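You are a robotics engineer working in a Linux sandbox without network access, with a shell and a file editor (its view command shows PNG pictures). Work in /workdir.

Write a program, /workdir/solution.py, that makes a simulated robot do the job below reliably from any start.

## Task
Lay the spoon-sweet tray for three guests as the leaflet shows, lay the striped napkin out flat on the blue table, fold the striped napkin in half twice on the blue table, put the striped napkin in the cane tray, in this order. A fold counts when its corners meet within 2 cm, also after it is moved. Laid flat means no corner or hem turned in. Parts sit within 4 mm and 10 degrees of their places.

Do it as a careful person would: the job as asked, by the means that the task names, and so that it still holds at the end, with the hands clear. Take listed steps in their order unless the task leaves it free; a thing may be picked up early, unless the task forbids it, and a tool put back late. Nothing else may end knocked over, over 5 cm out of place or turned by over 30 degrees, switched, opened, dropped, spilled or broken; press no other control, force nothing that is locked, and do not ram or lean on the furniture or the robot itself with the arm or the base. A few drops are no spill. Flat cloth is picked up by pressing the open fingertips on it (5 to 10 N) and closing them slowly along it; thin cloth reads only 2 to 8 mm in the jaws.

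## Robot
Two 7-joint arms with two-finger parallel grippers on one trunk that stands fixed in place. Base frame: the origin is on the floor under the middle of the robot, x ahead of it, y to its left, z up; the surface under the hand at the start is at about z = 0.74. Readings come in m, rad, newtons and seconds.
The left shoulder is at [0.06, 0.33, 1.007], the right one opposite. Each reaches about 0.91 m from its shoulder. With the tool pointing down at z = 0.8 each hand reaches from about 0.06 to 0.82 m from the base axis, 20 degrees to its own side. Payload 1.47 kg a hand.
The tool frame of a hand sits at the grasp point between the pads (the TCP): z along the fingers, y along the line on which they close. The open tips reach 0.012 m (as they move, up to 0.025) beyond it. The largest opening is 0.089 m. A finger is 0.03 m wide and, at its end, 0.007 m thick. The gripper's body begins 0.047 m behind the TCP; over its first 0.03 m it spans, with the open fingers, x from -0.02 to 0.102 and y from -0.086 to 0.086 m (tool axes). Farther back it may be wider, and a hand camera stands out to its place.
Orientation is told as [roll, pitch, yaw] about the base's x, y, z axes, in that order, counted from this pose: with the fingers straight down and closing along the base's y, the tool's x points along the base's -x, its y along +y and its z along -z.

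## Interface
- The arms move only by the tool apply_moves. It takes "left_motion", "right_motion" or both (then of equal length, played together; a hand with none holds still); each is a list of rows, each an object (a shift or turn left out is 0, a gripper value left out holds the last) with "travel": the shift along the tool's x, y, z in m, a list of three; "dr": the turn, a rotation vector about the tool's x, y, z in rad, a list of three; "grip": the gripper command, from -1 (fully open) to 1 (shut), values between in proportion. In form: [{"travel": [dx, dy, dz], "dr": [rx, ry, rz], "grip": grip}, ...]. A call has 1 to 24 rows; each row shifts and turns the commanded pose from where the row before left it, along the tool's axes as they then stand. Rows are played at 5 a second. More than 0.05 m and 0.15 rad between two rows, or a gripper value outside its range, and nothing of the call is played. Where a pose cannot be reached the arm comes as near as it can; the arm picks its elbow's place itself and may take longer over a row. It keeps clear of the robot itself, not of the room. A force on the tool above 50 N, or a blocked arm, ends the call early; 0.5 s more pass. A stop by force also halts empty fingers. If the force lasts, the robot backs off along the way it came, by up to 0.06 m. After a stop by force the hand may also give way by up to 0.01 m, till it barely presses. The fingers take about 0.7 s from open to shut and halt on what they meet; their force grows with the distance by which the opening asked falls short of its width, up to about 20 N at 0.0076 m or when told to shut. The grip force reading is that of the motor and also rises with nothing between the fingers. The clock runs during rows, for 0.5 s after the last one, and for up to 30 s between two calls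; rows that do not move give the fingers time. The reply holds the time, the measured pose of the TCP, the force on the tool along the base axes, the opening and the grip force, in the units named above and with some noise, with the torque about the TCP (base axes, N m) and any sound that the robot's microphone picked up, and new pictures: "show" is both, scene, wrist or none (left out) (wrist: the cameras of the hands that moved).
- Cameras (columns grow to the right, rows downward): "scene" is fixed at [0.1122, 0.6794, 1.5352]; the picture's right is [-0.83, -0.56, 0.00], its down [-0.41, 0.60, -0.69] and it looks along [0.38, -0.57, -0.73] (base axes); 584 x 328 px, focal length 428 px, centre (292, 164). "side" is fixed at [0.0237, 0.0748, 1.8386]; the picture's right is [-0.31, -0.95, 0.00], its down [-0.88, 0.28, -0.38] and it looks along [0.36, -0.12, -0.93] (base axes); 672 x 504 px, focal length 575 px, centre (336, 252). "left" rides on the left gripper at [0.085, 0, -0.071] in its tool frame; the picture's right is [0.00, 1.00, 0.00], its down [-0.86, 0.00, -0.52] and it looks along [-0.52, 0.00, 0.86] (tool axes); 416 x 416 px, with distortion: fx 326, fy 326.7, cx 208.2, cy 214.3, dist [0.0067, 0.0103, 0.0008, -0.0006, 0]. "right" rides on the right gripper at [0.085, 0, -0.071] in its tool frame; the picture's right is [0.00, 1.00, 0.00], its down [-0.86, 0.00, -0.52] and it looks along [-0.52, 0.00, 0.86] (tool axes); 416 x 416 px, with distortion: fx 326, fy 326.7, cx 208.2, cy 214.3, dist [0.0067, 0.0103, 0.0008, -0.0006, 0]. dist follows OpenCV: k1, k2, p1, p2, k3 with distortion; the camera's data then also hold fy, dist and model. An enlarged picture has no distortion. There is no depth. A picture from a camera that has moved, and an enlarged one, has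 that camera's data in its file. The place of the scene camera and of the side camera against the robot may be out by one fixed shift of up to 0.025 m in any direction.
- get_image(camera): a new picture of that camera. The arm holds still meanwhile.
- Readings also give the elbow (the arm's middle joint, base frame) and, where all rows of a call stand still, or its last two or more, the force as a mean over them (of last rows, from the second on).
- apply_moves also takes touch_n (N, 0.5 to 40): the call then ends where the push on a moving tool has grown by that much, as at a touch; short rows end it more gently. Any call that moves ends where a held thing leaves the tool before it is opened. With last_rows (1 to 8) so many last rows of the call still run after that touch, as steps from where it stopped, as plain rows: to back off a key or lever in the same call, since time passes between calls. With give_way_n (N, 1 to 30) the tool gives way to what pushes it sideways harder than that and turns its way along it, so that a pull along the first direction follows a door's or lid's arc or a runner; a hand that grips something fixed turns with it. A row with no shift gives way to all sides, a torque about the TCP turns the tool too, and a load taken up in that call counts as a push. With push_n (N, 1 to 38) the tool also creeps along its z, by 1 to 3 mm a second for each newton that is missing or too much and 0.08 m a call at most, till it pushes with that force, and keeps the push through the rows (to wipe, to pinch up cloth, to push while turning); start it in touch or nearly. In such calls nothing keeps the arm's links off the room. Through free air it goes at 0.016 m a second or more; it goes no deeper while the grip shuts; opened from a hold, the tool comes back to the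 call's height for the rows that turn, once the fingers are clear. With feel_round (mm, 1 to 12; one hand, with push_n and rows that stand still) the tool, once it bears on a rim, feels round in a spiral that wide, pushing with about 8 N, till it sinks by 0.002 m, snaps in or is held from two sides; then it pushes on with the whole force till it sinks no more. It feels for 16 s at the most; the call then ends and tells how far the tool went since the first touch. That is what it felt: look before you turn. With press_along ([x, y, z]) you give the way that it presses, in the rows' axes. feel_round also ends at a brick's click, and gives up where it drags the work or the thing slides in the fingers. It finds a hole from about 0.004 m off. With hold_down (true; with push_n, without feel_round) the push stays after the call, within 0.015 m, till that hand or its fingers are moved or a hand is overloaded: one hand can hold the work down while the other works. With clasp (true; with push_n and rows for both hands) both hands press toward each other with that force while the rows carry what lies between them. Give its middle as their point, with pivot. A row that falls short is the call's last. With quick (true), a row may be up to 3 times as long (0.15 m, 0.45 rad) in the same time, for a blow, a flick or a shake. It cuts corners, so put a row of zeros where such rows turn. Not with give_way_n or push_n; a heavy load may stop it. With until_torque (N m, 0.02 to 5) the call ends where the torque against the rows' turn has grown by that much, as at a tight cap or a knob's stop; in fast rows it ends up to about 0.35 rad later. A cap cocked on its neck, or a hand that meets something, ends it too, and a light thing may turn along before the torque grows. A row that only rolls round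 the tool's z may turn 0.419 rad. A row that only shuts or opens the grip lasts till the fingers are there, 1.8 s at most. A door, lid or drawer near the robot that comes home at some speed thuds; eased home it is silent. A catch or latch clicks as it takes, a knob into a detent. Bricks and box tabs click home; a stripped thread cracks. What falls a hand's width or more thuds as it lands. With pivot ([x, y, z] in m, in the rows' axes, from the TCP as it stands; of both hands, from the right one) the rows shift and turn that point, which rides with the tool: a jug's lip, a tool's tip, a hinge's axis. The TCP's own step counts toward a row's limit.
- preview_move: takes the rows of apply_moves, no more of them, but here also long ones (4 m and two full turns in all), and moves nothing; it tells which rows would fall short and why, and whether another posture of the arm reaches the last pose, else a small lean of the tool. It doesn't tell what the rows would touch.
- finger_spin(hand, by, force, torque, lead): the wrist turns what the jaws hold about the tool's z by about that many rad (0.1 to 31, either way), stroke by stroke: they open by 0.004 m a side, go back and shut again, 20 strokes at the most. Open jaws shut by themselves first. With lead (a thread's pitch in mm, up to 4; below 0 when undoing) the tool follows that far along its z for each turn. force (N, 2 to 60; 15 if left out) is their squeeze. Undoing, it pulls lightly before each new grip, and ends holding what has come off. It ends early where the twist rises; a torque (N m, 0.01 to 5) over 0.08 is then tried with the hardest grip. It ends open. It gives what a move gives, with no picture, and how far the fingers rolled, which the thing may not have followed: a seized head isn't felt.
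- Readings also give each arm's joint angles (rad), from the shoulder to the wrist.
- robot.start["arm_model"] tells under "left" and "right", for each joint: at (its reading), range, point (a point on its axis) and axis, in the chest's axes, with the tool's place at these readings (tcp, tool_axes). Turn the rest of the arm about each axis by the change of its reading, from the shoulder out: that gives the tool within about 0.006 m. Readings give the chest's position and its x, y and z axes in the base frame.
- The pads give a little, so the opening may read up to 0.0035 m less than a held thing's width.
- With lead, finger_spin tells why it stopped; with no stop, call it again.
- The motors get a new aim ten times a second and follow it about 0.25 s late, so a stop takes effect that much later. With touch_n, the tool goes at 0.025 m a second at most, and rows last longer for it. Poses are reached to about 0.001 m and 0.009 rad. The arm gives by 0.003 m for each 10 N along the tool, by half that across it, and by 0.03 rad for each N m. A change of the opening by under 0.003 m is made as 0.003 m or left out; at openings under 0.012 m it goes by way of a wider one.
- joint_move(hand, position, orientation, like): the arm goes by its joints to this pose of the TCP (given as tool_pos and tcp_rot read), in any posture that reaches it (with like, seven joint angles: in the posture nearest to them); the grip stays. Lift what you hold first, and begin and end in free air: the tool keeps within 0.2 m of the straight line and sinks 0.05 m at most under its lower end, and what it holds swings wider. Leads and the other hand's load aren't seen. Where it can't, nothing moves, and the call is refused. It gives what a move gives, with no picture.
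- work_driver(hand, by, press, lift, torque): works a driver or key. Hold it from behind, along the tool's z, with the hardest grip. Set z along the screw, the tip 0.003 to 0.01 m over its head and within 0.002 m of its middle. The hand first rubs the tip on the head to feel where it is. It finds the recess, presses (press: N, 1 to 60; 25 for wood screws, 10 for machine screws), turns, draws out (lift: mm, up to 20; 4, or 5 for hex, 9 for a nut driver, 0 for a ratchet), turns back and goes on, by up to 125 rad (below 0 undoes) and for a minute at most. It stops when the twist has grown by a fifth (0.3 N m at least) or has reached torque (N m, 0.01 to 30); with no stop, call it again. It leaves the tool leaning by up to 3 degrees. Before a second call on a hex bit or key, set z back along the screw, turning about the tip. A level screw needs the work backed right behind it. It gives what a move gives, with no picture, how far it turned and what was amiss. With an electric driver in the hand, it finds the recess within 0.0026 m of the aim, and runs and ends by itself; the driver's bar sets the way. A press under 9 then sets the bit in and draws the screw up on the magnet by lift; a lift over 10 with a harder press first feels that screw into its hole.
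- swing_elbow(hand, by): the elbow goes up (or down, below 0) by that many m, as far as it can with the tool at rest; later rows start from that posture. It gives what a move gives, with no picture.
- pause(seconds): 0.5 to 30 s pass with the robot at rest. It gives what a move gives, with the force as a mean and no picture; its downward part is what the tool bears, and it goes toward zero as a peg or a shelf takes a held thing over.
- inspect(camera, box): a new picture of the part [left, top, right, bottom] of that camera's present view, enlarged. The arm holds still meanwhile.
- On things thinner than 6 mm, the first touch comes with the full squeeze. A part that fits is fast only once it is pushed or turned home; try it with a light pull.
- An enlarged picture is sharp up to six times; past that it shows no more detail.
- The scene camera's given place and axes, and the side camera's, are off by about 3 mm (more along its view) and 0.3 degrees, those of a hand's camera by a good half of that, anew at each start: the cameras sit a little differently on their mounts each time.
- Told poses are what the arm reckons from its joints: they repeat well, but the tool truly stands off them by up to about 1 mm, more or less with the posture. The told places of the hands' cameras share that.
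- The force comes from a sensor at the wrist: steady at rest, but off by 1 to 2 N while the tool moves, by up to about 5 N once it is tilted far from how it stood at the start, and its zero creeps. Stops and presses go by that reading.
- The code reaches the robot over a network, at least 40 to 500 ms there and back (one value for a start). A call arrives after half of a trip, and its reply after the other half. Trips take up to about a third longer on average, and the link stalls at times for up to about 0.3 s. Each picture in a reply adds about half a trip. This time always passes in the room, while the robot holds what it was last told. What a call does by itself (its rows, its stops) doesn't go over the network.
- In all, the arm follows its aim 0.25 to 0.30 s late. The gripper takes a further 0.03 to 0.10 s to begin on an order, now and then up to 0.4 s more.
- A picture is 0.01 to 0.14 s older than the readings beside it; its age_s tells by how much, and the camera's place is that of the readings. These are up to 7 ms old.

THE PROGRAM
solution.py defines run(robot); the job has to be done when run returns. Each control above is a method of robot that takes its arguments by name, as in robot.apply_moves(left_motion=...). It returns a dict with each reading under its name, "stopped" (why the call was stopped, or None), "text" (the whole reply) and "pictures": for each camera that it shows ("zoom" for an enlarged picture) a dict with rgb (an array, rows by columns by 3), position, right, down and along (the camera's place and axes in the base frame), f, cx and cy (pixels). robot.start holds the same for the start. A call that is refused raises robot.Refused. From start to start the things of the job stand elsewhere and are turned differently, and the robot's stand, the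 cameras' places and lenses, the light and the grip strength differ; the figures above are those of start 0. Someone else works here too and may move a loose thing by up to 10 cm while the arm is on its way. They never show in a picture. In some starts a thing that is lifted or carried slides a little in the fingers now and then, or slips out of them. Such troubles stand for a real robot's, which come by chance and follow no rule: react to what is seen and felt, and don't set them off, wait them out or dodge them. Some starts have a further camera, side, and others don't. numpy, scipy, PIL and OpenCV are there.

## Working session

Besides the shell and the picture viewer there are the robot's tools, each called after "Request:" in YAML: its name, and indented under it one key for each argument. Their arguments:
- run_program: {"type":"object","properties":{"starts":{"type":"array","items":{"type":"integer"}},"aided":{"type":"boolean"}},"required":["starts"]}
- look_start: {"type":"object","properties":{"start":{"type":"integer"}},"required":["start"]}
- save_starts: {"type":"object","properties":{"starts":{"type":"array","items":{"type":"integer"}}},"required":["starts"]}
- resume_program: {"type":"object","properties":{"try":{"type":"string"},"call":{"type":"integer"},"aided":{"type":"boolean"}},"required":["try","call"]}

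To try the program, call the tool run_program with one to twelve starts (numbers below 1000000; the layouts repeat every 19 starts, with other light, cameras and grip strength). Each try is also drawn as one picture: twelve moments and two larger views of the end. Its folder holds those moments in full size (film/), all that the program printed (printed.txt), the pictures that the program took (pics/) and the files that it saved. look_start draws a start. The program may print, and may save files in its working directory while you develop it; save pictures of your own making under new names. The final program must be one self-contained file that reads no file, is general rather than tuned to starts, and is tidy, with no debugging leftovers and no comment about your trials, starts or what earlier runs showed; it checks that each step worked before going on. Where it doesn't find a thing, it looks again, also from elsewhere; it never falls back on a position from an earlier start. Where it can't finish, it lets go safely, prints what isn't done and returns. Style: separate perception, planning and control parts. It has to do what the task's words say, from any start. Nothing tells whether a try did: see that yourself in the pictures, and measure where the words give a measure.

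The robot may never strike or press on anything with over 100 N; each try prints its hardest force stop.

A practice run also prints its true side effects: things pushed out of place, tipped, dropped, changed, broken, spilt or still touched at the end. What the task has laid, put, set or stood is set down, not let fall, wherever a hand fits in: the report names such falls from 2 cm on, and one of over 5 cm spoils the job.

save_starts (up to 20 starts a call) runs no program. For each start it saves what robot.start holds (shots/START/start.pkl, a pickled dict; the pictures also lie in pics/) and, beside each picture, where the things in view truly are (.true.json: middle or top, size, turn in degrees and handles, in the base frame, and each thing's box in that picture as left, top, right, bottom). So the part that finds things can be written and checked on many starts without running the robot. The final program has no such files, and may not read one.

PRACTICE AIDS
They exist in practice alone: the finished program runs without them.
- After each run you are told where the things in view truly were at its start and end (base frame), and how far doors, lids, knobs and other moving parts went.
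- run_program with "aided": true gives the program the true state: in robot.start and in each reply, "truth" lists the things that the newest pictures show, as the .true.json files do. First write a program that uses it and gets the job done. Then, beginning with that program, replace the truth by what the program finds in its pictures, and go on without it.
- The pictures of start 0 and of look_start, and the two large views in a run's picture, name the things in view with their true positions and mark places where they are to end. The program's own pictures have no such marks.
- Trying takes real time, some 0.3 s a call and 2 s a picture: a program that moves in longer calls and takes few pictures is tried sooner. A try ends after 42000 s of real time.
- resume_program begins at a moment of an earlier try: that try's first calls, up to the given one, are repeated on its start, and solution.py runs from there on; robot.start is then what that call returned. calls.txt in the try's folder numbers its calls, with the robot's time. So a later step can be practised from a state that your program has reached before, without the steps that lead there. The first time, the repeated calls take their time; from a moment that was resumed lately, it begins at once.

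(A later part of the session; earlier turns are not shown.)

```bash
cd /workdir; cat dev/p6_napkin.py
```

```text
OPT = dict(rounds=22, run=0.02, dip=0.008, wipe=4, again=False)


class NapkinFolder:
    """Spreads the napkin, folds it twice and lays it in the cane tray."""

    def __init__(self, bench):
        self.bench, self.arms, self.scene = bench, bench.arms, bench.scene
        self.site = self.basket_home = self.spine = self.doubted = None
        self.last_held, self.wiped, self.last_share, self.stalls = [], [], None, 0

    def tidy_away(self):
        self.make_room()
        try:
            self.fold_and_stow()
        finally:
            persist("the cane tray is not back in its place", self.slide_basket, self.basket_home)

    def fold_and_stow(self):
        """Goes on from each shape that looks right, and back to spreading from any other."""
        folds = 0
        for _ in range(OPT['rounds']):
            cloth = self.view()
            try:
                if not cloth.lies_folded(folds):
                    folds = 0
                    self.flatten(cloth)
                elif folds < 2:
                    self.fold(cloth, folds)
                    folds += 1
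                elif OPT['again']:
                    folds = 0
                    self.stow(cloth)
                    note('ALL DONE')
                    self.fetch(stripes_in(self.find_basket(), self.scene))
                else:
                    return self.stow(cloth)
            except Setback as setback:
                note('SETBACK', setback)
                continue
        raise Trouble("the napkin is not " + ("laid flat and folded", "folded twice", "in the cane tray")[folds])

    def make_room(self):
        """Chooses where the napkin is to lie, and slides the cane tray away from there for the time being."""
        bench, scene = self.bench, self.scene
        bench.take_turn("right")
        bench.calibrate("right", scene.basket)
        others = [solid for solid in scene.solids() if solid is not scene.basket]
        self.site, self.basket_home = plan_site(scene.table, others), scene.basket.xy.copy()
        note('SITE', self.site.xy, self.site.yaw)
        aside = scene.basket.xy + plan_shift(scene.basket, self.site, scene.table, others)
        persist("the cane tray is in the napkin's way", self.slide_basket, aside)

    def find_basket(self):
        bench, scene = self.bench, self.scene
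        bench.take_turn("right")
        bench.travel("right", overview_pose("right", scene.basket.xy, 0.33), MAX_OPENING)
        view = bench.look("right")
        if not scene.refresh(view, scene.basket):
            bench.survey()
            raise Setback("the cane tray is not where it was")
        return view

    def slide_basket(self, goal):
        arms, bench, basket = self.arms, self.bench, self.scene.basket
        for _ in range(3):
            self.find_basket()
            basket = self.scene.basket
            shift = goal - basket.xy
            if np.linalg.norm(shift) < 0.012:
                return
            grasp = rim_grasp(basket, shift, [solid for solid in self.scene.solids() if solid is not basket])
            bench.travel("right", grasp.at_height(0.08), 0.022)
            arms.go("right", grasp.at_height(0.055))
            if arms.go("right", grasp, touch_n=5) == "done":
                arms.set_opening(["right"], 0.0, rows=4)
                note('RIM', arms.opening("right"), shift)
                if arms.opening("right") > 0.003:
                    arms.go("right", arms.pose("right").moved(shift), speed=0.1)
                    basket.xy = basket.xy + arms.pose("right").xy - grasp.xy
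                arms.set_opening(["right"], 0.016)
            arms.go("right", arms.pose("right").at_height(0.09))
        raise Setback("it does not follow the hand")

    def view(self):
        """Looks down on the napkin, from other places again until all of it is in the picture."""
        bench, scene = self.bench, self.scene
        for turn in (0.0, 0.0, 0.7, -0.7, 0.0):
            bench.take_turn("right")
            bench.travel("right", overview_pose("right", scene.napkin, 0.46, turn), MAX_OPENING)
            self.arms.unwind("right")
            cloth = Cloth([bench.look("right")], Grid.around(scene.napkin, 0.3, 0.001), scene)
            if cloth.found:
                scene.napkin = cloth.centre
            else:
                bench.survey()
            if cloth.whole:
                note('CLOTH', cloth, self.arms.robot.n)
                return cloth
        raise Trouble("the napkin is not to be seen in full")

    def touch_down(self, hand):
        """Lowers the fingertips until they touch close over the table."""
        for _ in range(3):
            self.arms.go(hand, self.arms.pose(hand).at_height(0.015), speed=0.02, touch_n=2)
            if self.arms.pose(hand).height < TIP_LENGTH + 0.007:
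                break

    def work_jaws(self, shifts, opening, push, rows):
        """Opens or shuts jaws that press on the table, while the hands shift over it."""
        arms = self.arms
        for hand in shifts:
            self.touch_down(hand)
        ramps = {hand: np.linspace(grip_command(arms.opening(hand)), grip_command(opening), rows + 1)[1:] for hand in shifts}
        steps = {hand: [*(shift @ arms.pose(hand).R[:2, :2] / rows).tolist(), 0.0] for hand, shift in shifts.items()}
        arms.play({hand: [STILL] * int(push / 5 + 1) + [{"grip": float(grip), "travel": steps[hand]} for grip in ramp]
                   for hand, ramp in ramps.items()}, push_n=push)

    def come_over(self, cloth, poses, opening):
        """Brings the hands close over poses on the cloth, if it still lies as it was seen."""
        hands = sorted(poses, reverse=True)
        for hand in hands:
            self.bench.travel(hand, poses[hand].at_height(0.13 if reach_margin(hand, poses[hand]) > 0.02 else 0.075), opening)
        if cloth and not cloth.same_as(self.doubted) and not cloth.agrees_with(self.bench.look(hands[0]), self.scene):
            self.doubted = cloth
            raise Setback("it was moved")
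        self.doubted = None
        self.arms.follow({hand: [poses[hand].at_height(0.042)] for hand in hands}, speed=0.12)

    def pinch_up(self, cloth, carry, thickness=0.0006):
        """Pinches the cloth where a carry begins."""
        arms, hands, style = self.arms, list(carry.pinches), next(iter(carry.pinches.values())).style
        self.come_over(cloth, {hand: carry.start_pose(hand) for hand in hands}, style.opening)
        self.work_jaws({hand: pinch.shift for hand, pinch in carry.pinches.items()}, 0.0, style.push, 8)
        for _ in range(3):
            unshut = [hand for hand in hands if arms.squeeze(hand) < 10]
            if unshut:
                arms.set_opening(unshut, 0.0, rows=3, push_n=style.push)
        note('PINCH', *['%s%.1f' % (hand[0], 1000 * arms.opening(hand)) for hand in hands], carry.margin, style)
        if min(arms.opening(hand) for hand in hands) < thickness:
            self.undo_pinches(carry)
            raise Setback("the jaws missed it")

    def undo_pinches(self, carry):
        """Opens the jaws on the table, so that the cloth between the fingers lies flat again."""
        shifts = {hand: -turn2(self.arms.pose(hand).yaw - carry.start_pose(hand).yaw) @ pinch.shift
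                  for hand, pinch in carry.pinches.items()}
        self.work_jaws(shifts, next(iter(carry.pinches.values())).style.opening, 3, 6)
        self.rise(shifts)

    def rise(self, hands):
        self.arms.follow({hand: [self.arms.pose(hand).moved(up=0.07)] for hand in hands}, speed=0.15)

    def trace(self, carry, lines, speed=0.15):
        """Takes the hands along lines, also on from where a call ended early."""
        ways = carry.poses(lines)
        lead = next(iter(ways))
        while ways[lead]:
            outcome = self.arms.follow(ways, speed)
            if outcome in ("done", "blocked"):
                break
            note('TRACE', outcome)
            nearest = np.argmin([dist(pose.p, self.arms.pose(lead).p) for pose in ways[lead]])
            ways = {hand: way[max(nearest, 1):] for hand, way in ways.items()}

    def stretch(self, carry):
        """Draws the hands apart until the hem between them is taut, and gives the span at which it just is not."""
        arms = self.arms
        arms.follow(carry.poses(carry.down[:1]), speed=0.012, touch_n=2)
        tips = [arms.pose(hand).p + TIP_LENGTH * arms.pose(hand).R[:, 2] for hand in HANDS]
        taut = (arms.force("right") - arms.force("left")) @ unit(tips[0] - tips[1]) / 2
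        note('SPAN', carry.up[-1].span, dist(*tips), taut)
        return dist(*tips) - 0.003 - 0.001 * np.clip(taut, 0, 10)

    def flatten(self, cloth):
        """Wipes a flaw out of a napkin that is nearly flat, turns it over where that did not help, and spreads any other."""
        flaw = cloth.flaw()
        if cloth.share > 0.94 and DEEPEST_FLAWS[0] <= flaw.depth < 0.028:
            wipe = plan_wipe(flaw, self.scene.solids())
            if wipe.margin > 0 and all(dist(flaw.xy, spot) > 0.04 for spot in self.wiped):
                return self.wipe(cloth, flaw, wipe)
            hems = [hem for hem in hems_of(cloth) if dist(hem.middle, flaw.xy) > 0.24]
            turning = plan_turning(cloth, hems, self.site, self.scene.table, self.scene.solids())
            if turning and turning.margin > -0.002:
                return self.turn_over(cloth, turning)
        self.spread(cloth)

    def wipe(self, cloth, flaw, carry):
        (hand, pinch), = carry.pinches.items()
        note('WIPE', hand, flaw, carry.margin)
        self.come_over(cloth, {hand: carry.start_pose(hand)}, 0.0)
        self.work_jaws({hand: pinch.shift}, pinch.style.opening, pinch.style.push, 10)
        self.rise([hand])
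        self.wiped.append(flaw.xy)

    def turn_over(self, cloth, carry):
        """Lays the napkin with its free hem upside down, for the next spreading to take it by that hem."""
        note('FLIP', carry.down[-1], carry.margin)
        self.pinch_up(cloth, carry)
        self.trace(carry, carry.up + carry.down)
        self.undo_pinches(carry)
        self.scene.napkin, self.last_held, self.wiped, self.last_share = self.site.xy, [carry.down[2].end(hand) for hand in HANDS], [], 0.4

    def spread(self, cloth):
        """Lays the napkin out by two of its tips, or else by one. Where that brings no gain, the pinch is varied."""
        first, self.wiped = self.last_share is None, []
        self.stalls = 0 if first or cloth.share > min(self.last_share + 0.06, 0.85) else self.stalls + 1
        self.last_share = cloth.share
        style = OTHER_STYLES[(self.stalls - 1) % len(OTHER_STYLES)] if self.stalls else PLAIN
        carry = None if first or self.stalls % 4 == 3 else self.choose_spreading(cloth, style)
        if carry:
            self.pinch_up(cloth, carry)
            self.last_held = [carry.down[-1].end(hand) for hand in HANDS]
            self.trace(carry, carry.up, 0.18)
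            span = self.stretch(carry)
            self.trace(carry, [replace(line, span=span) for line in carry.down])
        else:
            tip = max(cloth.tips(), key=lambda tip: min(tip.turn, 1.0) + 2 * tip.likeness * (not first) - 8 * dist(tip.xy, (0.2, 0.0)))
            carry = plan_tug(cloth, tip, style, 0.3 if self.stalls > 1 or cloth.share < 0.3 else 0.0, self.site, self.scene.solids())
            note('TUG', tip, carry.down[0], carry.margin)
            self.pinch_up(cloth, carry)
            self.last_held = []
            self.trace(carry, carry.up + carry.down, 0.15)
        self.undo_pinches(carry)
        self.scene.napkin = self.site.xy

    def choose_spreading(self, cloth, style):
        """The carry by the likeliest hem that both hands reach, rather not the one that was held last."""
        def merit(pair):
            again = sum(any(dist(tip.xy, spot) < 0.07 for spot in self.last_held) for tip in pair)
            return edge_merit(cloth, *pair) - 0.3 * again

        pairs = [pair for pair in itertools.permutations(cloth.tips(), 2) if merit(pair) > -0.5
                 and abs(wrap(Line.between(pair[0].xy, pair[1].xy).yaw - self.site.yaw)) < 2.1]
        for left, right in sorted(pairs, key=merit, reverse=True):
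            carry = plan_spreading(cloth, left, right, style, self.site, self.scene.solids())
            note('EDGE', left, right, merit((left, right)), carry.margin)
            if carry.margin > -0.002:
                return carry

    def fold(self, cloth, folds):
        carry = plan_fold(cloth, FOLD_STYLES[folds], self.site, self.scene.table, self.scene.solids())
        if not carry:
            self.spread(cloth)
            raise Setback("it lies out of reach")
        note('FOLD', carry.up[0], carry.down[-1], carry.margin)
        self.pinch_up(cloth, carry)
        self.trace(carry, carry.up + carry.down, 0.12)
        self.release(carry)

    def release(self, carry):
        """Draws the leaning fingers off the spine of a fold."""
        arms = self.arms
        arms.set_opening(HANDS, 0.014, rows=3)
        arms.follow({hand: [pose.at(pose.p - 0.035 * pose.R[:, 2]), pose.at(pose.p - 0.05 * pose.R[:, 2] + 0.06 * UP)]
                     for hand, pose in zip(HANDS, map(arms.pose, HANDS))}, speed=0.1)
        self.spine = bearing(carry.down[-1].middle - carry.down[0].middle)
        self.scene.napkin, self.last_held, self.wiped, self.last_share = carry.down[-1].middle - 0.05 * heading(self.spine), [], [], 1.0

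    def stow(self, cloth):
        scene = self.scene

        def planned():
            return plan_stowing(cloth, self.spine, scene.basket, [solid for solid in scene.solids() if solid is not scene.basket])

        self.find_basket()
        carry = planned()
        note('STOW', carry.down[-1], carry.margin)
        self.pinch_up(cloth, carry, 0.003)
        self.trace(carry, carry.up, 0.1)
        before = scene.basket.xy
        hanging = Thing(Kind("napkin", (0.03, 0.07), 0.0, 0.1), carry.up[-1].middle, carry.up[-1].yaw, 0.04)
        scene.refresh(self.bench.look("right"), scene.basket, [hanging], least_shift=0.012)
        if dist(before, scene.basket.xy) > 0:
            carry = planned()
            self.trace(carry, carry.up[-1:], 0.1)
        self.trace(carry, carry.down, 0.1)
        self.undo_pinches(carry)
        stripes = stripes_in(self.find_basket(), scene)
        note('SNAP stowed', self.arms.robot.n, stripes and (stripes.kind.half, scene.basket.inward(stripes.xy)))
        if not lies_stowed(stripes, scene.basket):
            self.fetch(stripes)
            raise Setback("it does not lie folded in the cane tray")

    def fetch(self, stripes):
        """Takes the napkin back to its site, if it lies on the cane tray."""
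        if stripes:
            carry = plan_fetching(stripes, self.scene.basket, self.site, self.scene.solids())
            self.pinch_up(None, carry)
            self.trace(carry, carry.up + carry.down)
            self.undo_pinches(carry)
```

```bash
cd /workdir; cat dev/p3b_napkin.py
```

```text
FINGERTIP = patch(np.linspace(-0.014, 0.014, 15), np.linspace(0.0005, 0.0065, 4))
STOW_OPENING = 0.06
TIP_LENGTH = 0.025


@dataclass
class Style:
    """A way to pinch: a light push well inside the edge takes the top layer alone, a firm one takes all.
    `cover` is the share of each fingertip that lies on the cloth; `turn` turns the jaws from across a hem to along it."""
    opening: float
    push: float
    cover: float = 1.0
    inset: float = 0.0
    turn: float = 0.0


PLAIN = Style(0.038, 6, 0.55)
OTHER_STYLES = [Style(0.038, 3, inset=0.004), Style(0.038, 4, 0.5, turn=np.pi / 2), PLAIN,
                Style(0.044, 3, inset=0.025), Style(0.05, 7, inset=0.012)]
FOLD_STYLES = [Style(0.04, 7), Style(0.04, 16)]


def plan_site(table, solids):
    """Where the napkin can lie flat with room round it and in reach of both hands."""
    ground, grid = Grid((0.05, -0.75), (0.95, 0.55), 0.002), Grid((0.3, -0.5), (0.7, 0.3), 0.004)
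    free = 0.01 - table.gap(ground.xy)
    for solid in solids:
        free = np.minimum(free, solid.gap(ground.xy) - 0.2 * np.clip(solid.lift + solid.kind.height - 0.04, 0, 0.12))
    steps, best = np.linspace(-0.5, 0.5, 14) * NAPKIN_SIDE, None
    for yaw in np.arange(-0.4, 0.7, 0.05):
        site = Thing(NAPKIN, np.zeros(2), yaw)
        room = ground.read(free, grid.xy[:, :, None] + site.outward(patch(steps, steps))).min(-1)
        reach = np.ones(grid.shape)
        for hand, end in itertools.product(HANDS, (-1, 1)):
            out = np.linalg.norm(grid.xy + site.outward((end * 0.13, SIDE[hand] * 0.12)) - SHOULDER[hand][:2], axis=-1)
            reach = np.minimum(reach, np.minimum(0.70 - out, out - 0.24))
        merit = np.minimum(room, 0.03) + 0.05 * room + 0.2 * np.minimum(reach, 0.1) + np.minimum(reach, 0.02) - 0.02 * abs(yaw)
        cell = np.unravel_index(merit.argmax(), grid.shape)
        if best is None or merit[cell] > best[0]:
            best = merit[cell], Thing(NAPKIN, grid.xy[cell], yaw)
    return best[1]


def overview_pose(hand, spot, distance, turn=0.0):
    """A pose that looks straight down on a spot, or at a slant where that is out of reach."""
    yaw = bearing(spot - SHOULDER[hand][:2]) + np.pi + turn
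    poses = [viewing_pose(lifted(spot, 0), distance, yaw, slant, 0.1) for slant in (0.1, 0.0, 0.2, -0.1, 0.3, -0.2, -0.35)]
    return max(poses, key=lambda pose: min(reach_margin(hand, pose), 0.02))


def plan_shift(basket, site, table, solids):
    """The shortest way to slide the cane tray well clear of the napkin's site."""
    shifts = [length * heading(angle) for length in np.arange(0, 0.3, 0.01) for angle in np.arange(-2.4, -0.4, 0.15)]

    def room(shift):
        edge = np.vstack([Thing(BASKET, basket.xy + part * shift, basket.yaw).corners() for part in (0.5, 1.0)])
        return min(site.gap(edge[len(edge) // 2:]).min() - 0.08, 2 * (0.03 - table.gap(edge).max()),
                   0.66 - dist(basket.xy + shift, SHOULDER["right"][:2]),
                   *(solid.gap(edge).min() - 0.01 for solid in solids), 0.0)

    return max(shifts, key=room)


def rim_grasp(basket, shift, solids):
    """The pose with the jaws astride a wall of the cane tray that is best in reach before and after a shift."""
    def merit(pose):
        ends = [pose, pose.moved(shift)]
        return (min(*(reach_margin("right", end) for end in ends), 0.04) - 0.03 * abs(unit(pose.xy - basket.xy) @ turn2(np.pi / 2) @ unit(shift))
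                + min(clearance(ends, hand_points(0.03), solids).min(), 0.02))

    return max((Pose(lifted(basket.xy + 0.092 * heading(wall), 0.037), wall + turn)
                for wall in basket.yaw + np.arange(4) * np.pi / 2 for turn in (-np.pi / 2, np.pi / 2)), key=merit)


def fingertips_at(hand, xy, height, yaw, lean):
    """The pose with the shut fingertips at a point, leaning along the arm as far as its reach asks for."""
    out, best = unit(xy - SHOULDER[hand][:2]), None
    for extra in sorted(np.linspace(-0.7, 0.7, 15), key=abs) if height > 0.03 else (0.0,):
        pose = Pose([0, 0, 0], yaw, lean + extra * out)
        pose = pose.at(lifted(xy, height) - TIP_LENGTH * pose.R[:, 2])
        margin = reach_margin(hand, pose)
        if best is None or margin > best[0]:
            best = margin, pose
        if margin > 0.02:
            break
    return best[1]


@dataclass
class Line:
    """The level line between the hands' fingertips. Its yaw is the way ahead, with the left hand on the left;
    `tilt` leans the fingers that way. A line without span is one hand's place."""
    middle: np.ndarray
    yaw: float
    span: float
    height: float = 0.0
    tilt: float = 0.0

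    @staticmethod
    def between(left, right):
        return Line((left + right) / 2, bearing(left - right) - np.pi / 2, dist(left, right))

    def end(self, hand):
        return self.middle + SIDE[hand] * self.span / 2 * heading(self.yaw + np.pi / 2)

    def moved(self, ahead, height, tilt=0.0):
        return replace(self, middle=self.middle + ahead * heading(self.yaw), height=height, tilt=tilt)

    def pose(self, hand, turn):
        return fingertips_at(hand, self.end(hand), self.height, self.yaw + turn, self.tilt * heading(self.yaw))


def hoist(first, last):
    """Lines that lead from the table up to where the cloth hangs, rising before they go across."""
    return [Line(first.middle + (last.middle - first.middle) * t ** 1.5, first.yaw + (last.yaw - first.yaw) * t ** 1.5,
                 first.span, first.height + (last.height - first.height) * np.sin(t * np.pi / 2))
            for t in np.linspace(0, 1, 7)[1:]]


def touching_down(last, way, length, run, dip=0.008):
    """The two lines between which hanging cloth first touches the table, while it is already on its way."""
    lower = last.moved(-way * (length - dip + run - 0.007), length - dip)
    return [lower.moved(-way * 2.3 * (dip + 0.014), length + 0.014), lower]


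def drape(last, way, length, run, dip=0.008):
    """Lines along which cloth of a length, hanging from the hands, is drawn onto the table in the way ahead (1)
    or back (-1), and is drawn on by `run` to straighten it."""
    return touching_down(last, way, length, run, dip) + [
        last.moved(-way * 0.035, 0.035, last.tilt), last.moved(0, last.height + 0.012, last.tilt), last]


@dataclass
class Pinch:
    """Where open jaws press on the cloth, and how the hand moves while they shut."""
    xy: np.ndarray
    closing: np.ndarray
    style: Style
    shift: np.ndarray = (0.0, 0.0)


def pinch_near(cloth, xy, closing, style):
    """The spot nearest to a point at which both open fingertips lie on the cloth."""
    spots = xy + patch(*[np.arange(-0.07, 0.07, 0.0015)] * 2)
    axes = np.array([turn2(np.pi / 2) @ closing, closing])
    tips = [spots[:, None] + side * (FINGERTIP + (0, style.opening / 2)) @ axes for side in (-1, 1)]
    covered = np.min([(cloth.grid.read(cloth.inside, tip) > style.inset).mean(1) for tip in tips], 0)
    return spots[(np.linalg.norm(spots - xy, axis=1) + np.maximum(style.cover - covered, 0)).argmin()]


@dataclass
class Carry:
    """Cloth is pinched, taken up along some lines and laid down along others; `turns` are the tools' yaws on a line."""
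    pinches: dict
    turns: dict
    up: list
    down: list
    margin: float

    def start_pose(self, hand):
        return Pose(lifted(self.pinches[hand].xy, TIP_LENGTH), bearing(self.pinches[hand].closing) + np.pi / 2)

    def poses(self, lines):
        return {hand: [line.pose(hand, turn) for line in lines] for hand, turn in self.turns.items()}


def plan_carry(pinches, first, up, down, solids):
    """Turns each tool the way round that leaves the most room to its joints, to the things about and to the other arm."""
    options, best = {hand: [] for hand in pinches}, None
    for (hand, pinch), sign in itertools.product(pinches.items(), (1, -1)):
        turn = bearing(sign * pinch.closing) + np.pi / 2 - first.yaw
        poses = [Pose(lifted(pinch.xy, TIP_LENGTH), first.yaw + turn)] + [line.pose(hand, turn) for line in up + down]
        twists = np.array([arm_posture(hand, pose)[2] for pose in poses])
        swept = poses[:1] + [a.mix(b, t) for a, b in zip(poses, poses[1:]) for t in np.arange(1, 0, -0.03 / max(dist(a.p, b.p), 0.03))]
        margin = min(*(reach_margin(hand, pose) for pose in poses), 2 - np.abs(np.diff(twists)).max(initial=0),
                     clearance(swept, hand_points(pinch.style.opening), solids).min() + 0.005)
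        options[hand].append((replace(pinch, closing=sign * pinch.closing), turn, poses, margin, np.abs(twists - np.pi).max()))
    for choice in itertools.product(*options.values()):
        chosen, turns, tracks, margins, twists = zip(*choice)
        apart = [arms_apart(dict(zip(pinches, poses))) - 0.004 for poses in zip(*tracks) if len(poses) == 2]
        margin = min([*margins, *apart])
        merit = min(margin, 0.015) - 0.001 * sum(twists)
        if best is None or merit > best[0]:
            best = merit, Carry(dict(zip(pinches, chosen)), dict(zip(pinches, turns)), up, down, margin)
    return best[1]


def plan_tug(cloth, tip, style, hanging, site, solids):
    """One hand draws a tip of the napkin across its site: low over the table, or with a length of it hanging."""
    across = turn2(np.pi / 2) @ tip.outward
    pinch, carries = Pinch(pinch_near(cloth, tip.xy, across, replace(style, cover=style.cover ** 2)), across, style), []
    first = Line(pinch.xy, bearing(tip.outward), 0.0)
    for swing, radius in itertools.product((1.1, 1.4, 0.7, 1.8, 0.0, -0.7, -1.4, -1.8, 2.4, -2.4), (0.14, 0.1)):
        last = Line(site.xy + radius * heading(first.yaw + swing), first.yaw + (1 if hanging else 0.6) * swing, 0.0, 0.006)
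        down = drape(last, 1, hanging, 0.0) if hanging else [replace(last, height=0.025), last]
        up = hoist(first, down[0]) if hanging else [replace(first, height=0.025)]
        carries.append(plan_carry({"right": pinch}, first, up, down, solids))
        if carries[-1].margin > 0.008:
            break
    return max(carries, key=lambda carry: carry.margin)


def hem_pinches(cloth, hem, style):
    """Pinches that plough up the ends of a hem, the line that the hands then hold,
    the way ahead (1) or back (-1) that leads out of the napkin, and how much of it will hang."""
    way, pinches = -np.sign((cloth.centre - hem.middle) @ heading(hem.yaw)), {}
    for hand in HANDS:
        inward = -way * heading(hem.yaw + way * SIDE[hand] * style.turn)
        pinches[hand] = Pinch(pinch_near(cloth, hem.end(hand), inward, style), inward, style, inward * style.opening / 2)
    first = Line.between(*(pinches[hand].xy + pinches[hand].shift for hand in HANDS))
    return pinches, first, way, NAPKIN_SIDE - style.opening * np.cos(style.turn) - style.inset - 0.005


def plan_spreading(cloth, left, right, style, site, solids):
    """Both hands take two tips, let the napkin hang from them, and draw it onto its site."""
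    (pinches, first, way, hanging), carries = hem_pinches(cloth, Line.between(left.xy, right.xy), style), []
    for run, aside in ((0.04, 0.0), (0.02, 0.0), (0.0, 0.0), (0.0, 0.025)):
        last = Line(site.outward((way * (hanging - NAPKIN_SIDE / 2), aside)), first.yaw + wrap(site.yaw - first.yaw), first.span, 0.004)
        down = drape(last, way, hanging, run)
        widest = [replace(line, span=NAPKIN_SIDE + 0.006) for line in down]
        carries.append(plan_carry(pinches, first, hoist(first, down[0]), widest, solids))
        if carries[-1].margin > 0.008:
            break
    return max(carries, key=lambda carry: carry.margin)


def plan_wipe(flaw, solids):
    """Shut jaws press just inside a flaw and open, so that one finger holds the napkin and the other strokes outward."""
    xy, opening = flaw.xy - (2 * flaw.depth + 0.015) * flaw.outward, 2 * flaw.depth + 0.019
    pinch, line = Pinch(xy, flaw.outward, Style(opening, OPT['wipe']), flaw.outward * opening / 2), Line(xy, 0.0, 0.0, 0.01)
    return max((plan_carry({hand: pinch}, line, [], [replace(line, middle=xy + pinch.shift)], solids) for hand in HANDS[::-1]),
               key=lambda carry: min(carry.margin, 0.01))


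def edge_merit(cloth, a, b):
    """How likely two tips are the ends of one of the napkin's hems."""
    length, ahead = dist(a.xy, b.xy), turn2(np.pi / 2) @ unit(b.xy - a.xy)
    across = (cloth.outline - a.xy) @ ahead
    beyond = min(across.max(), -across.min())
    if length < 0.12:
        return -np.inf
    return (sum(tip.likeness + 0.5 * min(tip.turn, 1.4) for tip in (a, b)) - 25 * beyond
            - 6 * max(NAPKIN_SIDE - 0.005 - length, 0) - 30 * max(length - NAPKIN_SIDE - 0.012, 0))


def hems_of(cloth):
    """The sides of a four-cornered outline, each both ways round."""
    corners = cloth.corners()
    return [Line.between(corners[k], corners[k - step]) for k in range(4) for step in (1, 3)]


def plan_turning(cloth, hems, site, table, solids):
    """Both hands let the napkin hang by one of these hems, lay its lower part down on its face,
    and the rest back over that."""
    carries = []
    for hem, shift in itertools.product(hems, patch((0.0, -0.04, 0.04), (0.02, -0.01))):
        pinches, first, way, hanging = hem_pinches(cloth, replace(hem, span=hem.span - 0.008), PLAIN)
        if abs(wrap(first.yaw - site.yaw)) < 2.2:
            middle, upper = Line(site.outward(shift), first.yaw + wrap(site.yaw - first.yaw), first.span), hanging - 0.17
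            turning = middle.moved(-way * 0.115, upper + 0.004)
            down = touching_down(turning.moved(-way * upper, 0), -way, hanging, 0.04) + [
                turning, middle.moved(-way * 0.03, 0.03), middle.moved(0, 0.018), middle.moved(0, 0.008)]
            carries.append(plan_carry(pinches, first, hoist(first, down[0]), down, solids))
            if carries[-1].margin > 0.006:
                break
    return max(carries, key=lambda carry: carry.margin, default=None)


def fold_pinches(line, style):
    return {hand: Pinch(line.end(hand), heading(line.yaw), style) for hand in HANDS}


def middle_lines(cloth):
    """The lines that the napkin can be folded along, each both ways round, with the length of the halves."""
    corners = cloth.frame()
    middles = (corners + np.roll(corners, -1, 0)) / 2
    lines = [(Line.between(middles[k], middles[k - 2]), dist(middles[k - 1], middles[k - 3]) / 2) for k in range(4)]
    return [(replace(line, span=line.span - (0.016 if line.span > 0.75 * NAPKIN_SIDE else 0.008)), length)
            for line, length in lines if line.span < 2.4 * length]


def plan_fold(cloth, style, site, table, solids):
    """Both hands pinch up the ends of a middle line, let the halves hang together, and draw them onto the table:
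    on the left of the site, where both hands reach, and turned so that they can take the next middle line."""
    options, best = [], None
    for first, length in middle_lines(cloth):
        if abs(wrap(first.yaw - site.yaw)) < 2.2 and plan_carry(fold_pinches(first, style), first, [], [], solids).margin > -0.005:
            options += [(first, length, *choice) for choice in itertools.product(
                np.linspace(-1.75, 1.75, 15), (-1, 1), patch((0.0, 0.04, -0.04), (0.06, 0.1, 0.02)), (1.0, 0.7))]
    for first, length, swing, way, shift, part in sorted(options, key=lambda o: abs(o[2]) + 8 * (1 - o[5]) + 10 * dist(o[4], (0, 0.06))):
        half = Thing(Kind("napkin", (length / 2, first.span / 2 + 0.008), 0.0, 0.0), site.outward(shift), first.yaw + swing)
        ground = np.vstack([half.corners(), half.corners() - way * (OPT['run'] + OPT['dip']) * np.append(heading(half.yaw), 0)])
        margin = min(-table.gap(half.corners()).max() - 0.005, *(solid.gap(ground).min() - 0.01 for solid in solids))
        if best and margin < min(best.margin, 0.01):
            continue
        if first.span > 0.75 * NAPKIN_SIDE:
            lines = [Line(half.xy, half.yaw + turn, length - 0.008) for turn in (-np.pi / 2, np.pi / 2)]
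            margin = min(margin, max(plan_carry(fold_pinches(line, style), line, [], [], solids).margin for line in lines) - 0.005)
        if best and margin < min(best.margin, 0.01):
            continue
        hanging, raised = length - style.opening / 2, replace(first, height=0.1)
        last = Line(half.outward((way * (hanging - length / 2), 0)), half.yaw, first.span - 0.003, 0.008, -way * 0.5 * part)
        down = drape(last, way, hanging, OPT["run"], OPT["dip"])
        carry = plan_carry(fold_pinches(first, style), first, [raised] + hoist(raised, down[0])[1::2], down, solids)
        carry.margin = min(carry.margin, margin)
        if best is None or carry.margin > best.margin:
            best = carry
        if best.margin > 0.008:
            break
    return best


def plan_stowing(cloth, spine, basket, solids):
    """One hand ploughs up the middle of the last fold's spine, which lies in a known way from the napkin's middle,
    and draws the napkin into the cane tray."""
    box = cloth.box()
    yaw = spine + wrap(box.yaw - spine, np.pi / 2)
    ahead, hanging, carries = heading(yaw), NAPKIN_SIDE / 2 + 0.003 - STOW_OPENING, []
    hem = (cloth.outline - box.xy) @ np.array([ahead, heading(yaw + np.pi / 2)]).T
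    edge = box.xy + hem[np.abs(hem[:, 1]) < 0.015, 0].max() * ahead
    pinch = Pinch(edge + (0.003 - STOW_OPENING / 2) * ahead, -ahead, Style(STOW_OPENING, 8), -ahead * STOW_OPENING / 2)
    first = Line(pinch.xy + pinch.shift, yaw, 0.0)
    for turn in sorted(wrap(basket.yaw - yaw, np.pi / 2) + np.arange(-2, 3) * np.pi / 2, key=abs):
        last = Line(basket.xy + (hanging - NAPKIN_SIDE / 4 + 0.008) * heading(yaw + turn), yaw + turn, 0.0, 0.01)
        down = drape(last, 1, hanging + 0.005, 0.02)
        up = [replace(first, height=0.05), replace(first, height=0.14), replace(down[0], height=0.14)]
        carries.append(plan_carry({"right": pinch}, first, up, down, solids))
    return max(carries, key=lambda carry: min(carry.margin, 0.01))


def plan_fetching(stripes, basket, site, solids):
    """One hand lifts the napkin out of the cane tray by any part, and draws it onto its site."""
    xy = basket.outward(np.clip(basket.inward(stripes.xy), -0.04, 0.04))
    first = Line(xy, bearing(site.xy - xy), 0.0)
    down = drape(Line(site.xy + 0.08 * heading(first.yaw), first.yaw, 0.0, 0.006), 1, 0.18, 0.0)
    pinch = Pinch(xy, heading(basket.yaw), Style(0.05, 10))
    return plan_carry({"right": pinch}, first, [replace(first, height=0.25)], down, [solid for solid in solids if solid is not basket])
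```

```bash
cd /workdir; cat dev/p1_geometry.py dev/p2b_napkin.py
```

```text
"""Lays the spoon-sweet tray, then spreads, folds and stows the striped napkin."""
import copy
import itertools
from dataclasses import dataclass, field, replace

import cv2
import numpy as np
from scipy import ndimage, optimize
from scipy.spatial.transform import Rotation

# ======================================================================================
# Geometry
# ======================================================================================

TABLE_Z = 0.74
HANDS = ("left", "right")
SIDE = {"left": 1, "right": -1}
SHOULDER = {"left": np.array([0.06, 0.33, 1.007]), "right": np.array([0.06, -0.33, 1.007])}
TOOL_DOWN = np.diag([-1.0, 1.0, -1.0])
CAMERA_AT = np.array([0.085, 0.0, -0.071])
CAMERA_PITCH = 0.543
MAX_OPENING = 0.0887
UP = np.array([0.0, 0.0, 1.0])


class Trouble(Exception):
    """A step that cannot be completed."""


def wrap(angle, period=2 * np.pi):
    return (angle + period / 2) % period - period / 2


def unit(v):
    v = np.asarray(v, float)
    return v / max(np.linalg.norm(v), 1e-12)


def heading(angle):
    return np.array([np.cos(angle), np.sin(angle)])


def bearing(v):
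    return float(np.arctan2(v[1], v[0]))


def turn2(angle):
    c, s = np.cos(angle), np.sin(angle)
    return np.array([[c, -s], [s, c]])


def dist(a, b):
    return float(np.linalg.norm(np.asarray(a, float) - np.asarray(b, float)))


def patch(xs, ys):
    return np.array(list(itertools.product(np.atleast_1d(xs), np.atleast_1d(ys))))


def lifted(xy, height):
    """Table points raised to a height over the table top."""
    xy = np.asarray(xy, float)[..., :2]
    z = np.broadcast_to(TABLE_Z + np.asarray(height, float), xy.shape[:-1])
    return np.concatenate([xy, z[..., None]], -1)


def rotation(vector):
    return cv2.Rodrigues(np.asarray(vector, float))[0]


class Pose:
    """A tool pose: place, turn about the vertical, and the way the fingers lean from straight down."""

    def __init__(self, p, yaw=0.0, lean=(0.0, 0.0)):
        self.p, self.yaw, self.lean = np.array(p, float), float(yaw), np.array(lean, float)
        self.R = rotation([self.lean[1], -self.lean[0], 0.0]) @ rotation([0.0, 0.0, self.yaw]) @ TOOL_DOWN

    @staticmethod
    def from_axes(p, R, near_yaw):
        z = R[:, 2]
        lean = unit(z[:2]) * np.arctan2(np.hypot(z[0], z[1]), -z[2])
        upright = rotation([lean[1], -lean[0], 0.0]).T @ R @ TOOL_DOWN
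        return Pose(p, near_yaw + wrap(bearing(upright[:, 0]) - near_yaw), lean)

    @property
    def xy(self):
        return self.p[:2]

    @property
    def height(self):
        return self.p[2] - TABLE_Z

    def at(self, p):
        return Pose(p, self.yaw, self.lean)

    def moved(self, xy=(0.0, 0.0), up=0.0):
        return self.at(self.p + [xy[0], xy[1], up])

    def at_height(self, height):
        return self.at(lifted(self.p, height))

    def mix(self, other, t):
        return Pose(self.p + (other.p - self.p) * t, self.yaw + (other.yaw - self.yaw) * t,
                    self.lean + (other.lean - self.lean) * t)


def arm_links(hand, pose):
    """With the elbow up: the wrist's place from the shoulder, and the ways of the forearm and of the link after it."""
    z = pose.R[:, 2]
    flange = pose.p - 0.247 * z - SHOULDER[hand]
    out = unit([flange[0], flange[1], 0.0])
    link = unit(out - (out @ z) * z)
    for _ in range(4):
        wrist = flange - 0.076 * link
        span = np.linalg.norm(wrist)
        ahead = wrist / span
        upward = unit(UP - ahead[2] * ahead)
        dip = np.arccos(np.clip((0.3512 ** 2 + span ** 2 - 0.2977 ** 2) / (2 * 0.3512 * span), -1, 1)) + 0.2225
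        forearm = np.cos(dip) * ahead - np.sin(dip) * upward
        link = unit(forearm - (forearm @ z) * z)
    return wrist, forearm, link


def arm_posture(hand, pose):
    """The distance from shoulder to wrist, the wrist's bend, and the tool's turn on the wrist."""
    wrist, forearm, link = arm_links(hand, pose)
    bend = np.arccos(np.clip(forearm @ pose.R[:, 2], -1, 1)) * np.sign(link[:2] @ wrist[:2])
    turn = np.arctan2(link @ -pose.R[:, 1], link @ -pose.R[:, 0]) % (2 * np.pi)
    return np.linalg.norm(wrist), bend, turn


def arms_apart(poses):
    """The room between the two arms, from the shoulders to the hands' cameras."""
    points, radii = [], np.array([0.115, 0.1, 0.09] + [0.055] * 7 + [0.05, 0.045, 0.025])
    for hand in HANDS:
        pose, (wrist, forearm, _) = poses[hand], arm_links(hand, poses[hand])
        points.append(np.vstack([SHOULDER[hand] + np.outer((0.0, 0.33, 0.66), wrist - 0.28 * forearm),
                                 SHOULDER[hand] + wrist - np.outer((0.28, 0.21, 0.14, 0.07, 0.0), forearm),
                                 pose.p - np.outer((0.247, 0.18, 0.12, 0.07), pose.R[:, 2]), pose.p + pose.R @ CAMERA_AT]))
    return (np.linalg.norm(points[0][:, None] - points[1], axis=-1) - radii[:, None] - radii).min()


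def reach_margin(hand, pose):
    """Positive where the arm takes the pose with room to spare; roughly in metres."""
    span, bend, turn = arm_posture(hand, pose)
    return min(0.638 - span, span - 0.165, 0.1 * (bend - 0.2), 0.1 * (np.pi - 0.35 - abs(turn - np.pi)))


def wound(hand, pose):
    """The same pose, with its yaw counted on the branch that the wrist's last joint can follow."""
    ahead = bearing(pose.p - 0.2 * pose.R[:, 2] - SHOULDER[hand])
    near = ahead + arm_posture(hand, pose)[2]
    return Pose(pose.p, near + wrap(pose.yaw - near), pose.lean)


def viewing_pose(target, distance, yaw, slant, row=0.0):
    """The tool pose whose camera sees a point from that distance, `slant` off the vertical toward `yaw`,
    `row` rad above the picture's middle."""
    pose = Pose([0, 0, 0], yaw, heading(yaw) * (slant + row - CAMERA_PITCH))
    sight = np.append(heading(yaw) * np.sin(slant), -np.cos(slant))
    return pose.at(np.asarray(target, float) - distance * sight - pose.R @ CAMERA_AT)


def tip_length(opening):
    """How far the fingertips reach beyond the TCP."""
    return float(np.interp(opening, [0.0, 0.02, 0.04, 0.05, 0.062, 0.075, MAX_OPENING],
                           [0.0248, 0.025, 0.024, 0.0228, 0.0208, 0.0175, 0.012]))


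NAPKIN_SIDE = 0.27
NAPKIN = Kind("napkin", (NAPKIN_SIDE / 2, NAPKIN_SIDE / 2), 0.0, 0.002, period=np.pi / 2)
SHORTEST_SIDES = np.array([(0.26, 0.26), (0.122, 0.255), (0.12, 0.12)])
LONGEST_SIDES = np.array([(0.29, 0.29), (0.15, 0.292), (0.152, 0.158)])
DEEPEST_FLAWS = (0.0085, 0.016, 0.016)
STRIPE_FROM_HEM = {True: 0.0445, False: 0.032}
REDNESS = np.array([1.0, -1.0, 0.0])


def is_cloth(colour):
    return colour @ WARMTH > 0.3


@dataclass
class Tip:
    """A place where the napkin's outline juts out: the way it points, the angle that the outline turns by,
    and how much it looks like one of the napkin's own corners."""
    xy: np.ndarray
    outward: np.ndarray
    turn: float
    likeness: float


@dataclass
class Flaw:
    """A place on the napkin's proper outline, and how far inside of it the cloth ends."""
    xy: np.ndarray
    outward: np.ndarray
    depth: float


class Cloth:
    """The napkin as views from above show it: the patch of warm colour on the table that has the most red in it."""

    def __init__(self, views, grid, scene):
        self.grid = grid
        in_picture = colour_field(views, grid, 0.001, lambda colour: 1) > 0
        views = [view.without(scene.solids()) for view in views]
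        warm = colour_field(views, grid, 0.001, is_cloth) * (scene.table.gap(grid.xy) < -0.002)
        self.red = colour_field(views, grid, 0.001, lambda colour: np.clip((colour @ REDNESS - 0.5) / 0.4, 0, 1))
        labels, count = ndimage.label(ndimage.binary_opening(warm > 0.5, iterations=2))
        reds = ndimage.sum_labels(self.red, labels, np.arange(1, count + 2))
        self.mask = ndimage.binary_fill_holes(labels == reds.argmax() + 1)
        self.share = self.mask.sum() * (grid.cell / NAPKIN_SIDE) ** 2
        self.found = self.share > 0.08
        self.whole = self.found and in_picture[ndimage.binary_dilation(self.mask, iterations=3)].all()
        self.inside = (ndimage.distance_transform_edt(self.mask) - ndimage.distance_transform_edt(~self.mask)) * grid.cell
        if self.found:
            self.centre = grid.xy[self.mask].mean(0)
            self.outline = grid.xy[self.mask & ~ndimage.binary_erosion(self.mask)]

    def box(self):
        return box_round(self.outline)

    def corners(self):
        """The outline's four outermost points, counterclockwise."""
        ways = heading(self.box().yaw + (np.arange(4) + 0.5) * np.pi / 2)
        return self.outline[(self.outline @ ways).argmax(0)]

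    def tips(self):
        """The places that stay outermost over a wide range of directions, counterclockwise."""
        ways = heading(np.arange(120) * np.pi / 60)
        outermost, tips = self.outline[(self.outline @ ways).argmax(0)], []
        close = np.linalg.norm(outermost[:, None] - outermost, axis=-1) < 0.008
        while close.sum(1).max() >= 8:
            group = close[close.sum(1).argmax()].copy()
            outward = unit(ways[:, group].sum(1))
            xy = self.outline[(self.outline @ outward).argmax()]
            tips.append(Tip(xy, outward, group.sum() * np.pi / 60, self.corner_likeness(xy)))
            close[group] = close[:, group] = False
        return sorted(tips, key=lambda tip: bearing(tip.outward))

    def corner_likeness(self, xy):
        """How well two hems at a right angle, with the first stripe at its proper distance, fit at a point."""
        spots = xy + patch((-0.002, 0, 0.002), (-0.002, 0, 0.002))
        angles, short, best = np.arange(0, 2 * np.pi, 0.06), np.linspace(0.003, 0.024, 6), 0.0
        cloth, red = self.mask.astype(np.float32), self.red
        for red_hem, mirror in itertools.product((True, False), (1, -1)):
            stripe = STRIPE_FROM_HEM[red_hem]
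            long = np.linspace(0.003, stripe + 0.005, 10)
            tests = [(1 - cloth, patch(short - 0.004, (-0.003, -0.007))), (1 - cloth, patch((-0.003, -0.007), long - 0.004)),
                     (cloth, patch(short, 0.002)), (cloth, patch(0.002, long)),
                     (cloth - red, patch(short[:4], np.linspace(0.008, stripe - 0.01, 4))),
                     (red, patch(short[:4], (stripe - 0.003, stripe + 0.003))),
                     (0.3 + 0.7 * red if red_hem else 1 - red, patch(short, 0.0015))]
            axes = np.stack([heading(angles).T, mirror * heading(angles + np.pi / 2).T], 1)
            shares = [self.grid.read(layer, spots[:, None, None] + points @ axes).mean(-1) for layer, points in tests]
            best = max(best, np.prod(shares, 0).max())
        return best

    def frame(self):
        """The points where straight lines along the four sides meet."""
        corners, lines = self.corners(), []
        for a, b in zip(corners, np.roll(corners, -1, 0)):
            along, across = ((self.outline - a) @ turn2(bearing(b - a))).T
            side = self.outline[(np.abs(along - dist(a, b) / 2) < 0.43 * dist(a, b) + 0.002) & (np.abs(across) < 0.05)]
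            dx, dy, x, y = cv2.fitLine(np.float32(1000 * side), cv2.DIST_HUBER, 2, 0.01, 0.01).ravel()
            lines.append((dy, -dx, (dy * x - dx * y) / 1000))
        pairs = [np.array([lines[k - 1], lines[k]]) for k in range(4)]
        return np.array([np.linalg.lstsq(pair[:, :2], pair[:, 2], rcond=None)[0] for pair in pairs])

    def flaw(self):
        """Where the napkin falls shortest of its frame."""
        frame = self.frame()
        spots = np.vstack(np.linspace(frame, np.roll(frame, 1, 0), 40))
        worst = spots[self.grid.read(self.inside, spots).argmin()]
        ranges = np.linalg.norm(self.outline - worst, axis=1)
        near = self.outline[ranges < 1.15 * ranges.min() + 1e-4].mean(0)
        return Flaw(worst, unit(unit(worst - near) + unit(worst - self.centre)), -self.grid.read(self.inside, worst))

    def lies_folded(self, folds):
        """Whether the outline is that of the napkin folded so many times, with no corner or hem turned in."""
        sides = np.array([np.sort(np.linalg.norm(four - np.roll(four, 1, 0), axis=1)) for four in (self.corners(), self.frame())])
        return ((sides > SHORTEST_SIDES[folds].repeat(2)).all() and (sides < LONGEST_SIDES[folds].repeat(2)).all()
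                and self.flaw().depth < DEEPEST_FLAWS[folds])

    def same_as(self, other):
        return other is not None and np.abs(other.grid.read(other.inside, self.outline)).mean() < 0.004

    def agrees_with(self, view, scene):
        """Whether a closer view still shows the napkin's edge where it was."""
        colour, seen = view.without(scene.solids()).sample(lifted(self.grid.xy, 0.001))
        band = seen & (np.abs(np.abs(self.inside) - 0.012) < 0.005) & (scene.table.gap(self.grid.xy) < -0.005)
        return band.sum() < 300 or (is_cloth(colour) == self.mask)[band].mean() > (0.85 if self.share > 0.9 else 0.72)


def stripes_in(view, scene):
    """The smallest rectangle round the napkin's stripes near the cane tray, or None if none lie in that tray."""
    grid = Grid.around(scene.basket.xy, 0.16, 0.001)
    view = view.without([solid for solid in scene.solids() if solid is not scene.basket])
    red = grid.xy[ndimage.binary_opening(colour_field([view], grid, 0.01, lambda colour: colour @ REDNESS > 1.0) > 0.5, iterations=2)]
    if (scene.basket.gap(red) < -0.01).sum() > 200:
        return box_round(red)


def lies_stowed(stripes, basket):
    return (stripes is not None and basket.gap(stripes.corners()).max() < 0.0
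            and 0.045 < min(stripes.kind.half) and abs(max(stripes.kind.half) - NAPKIN_SIDE / 4) < 0.011)
```

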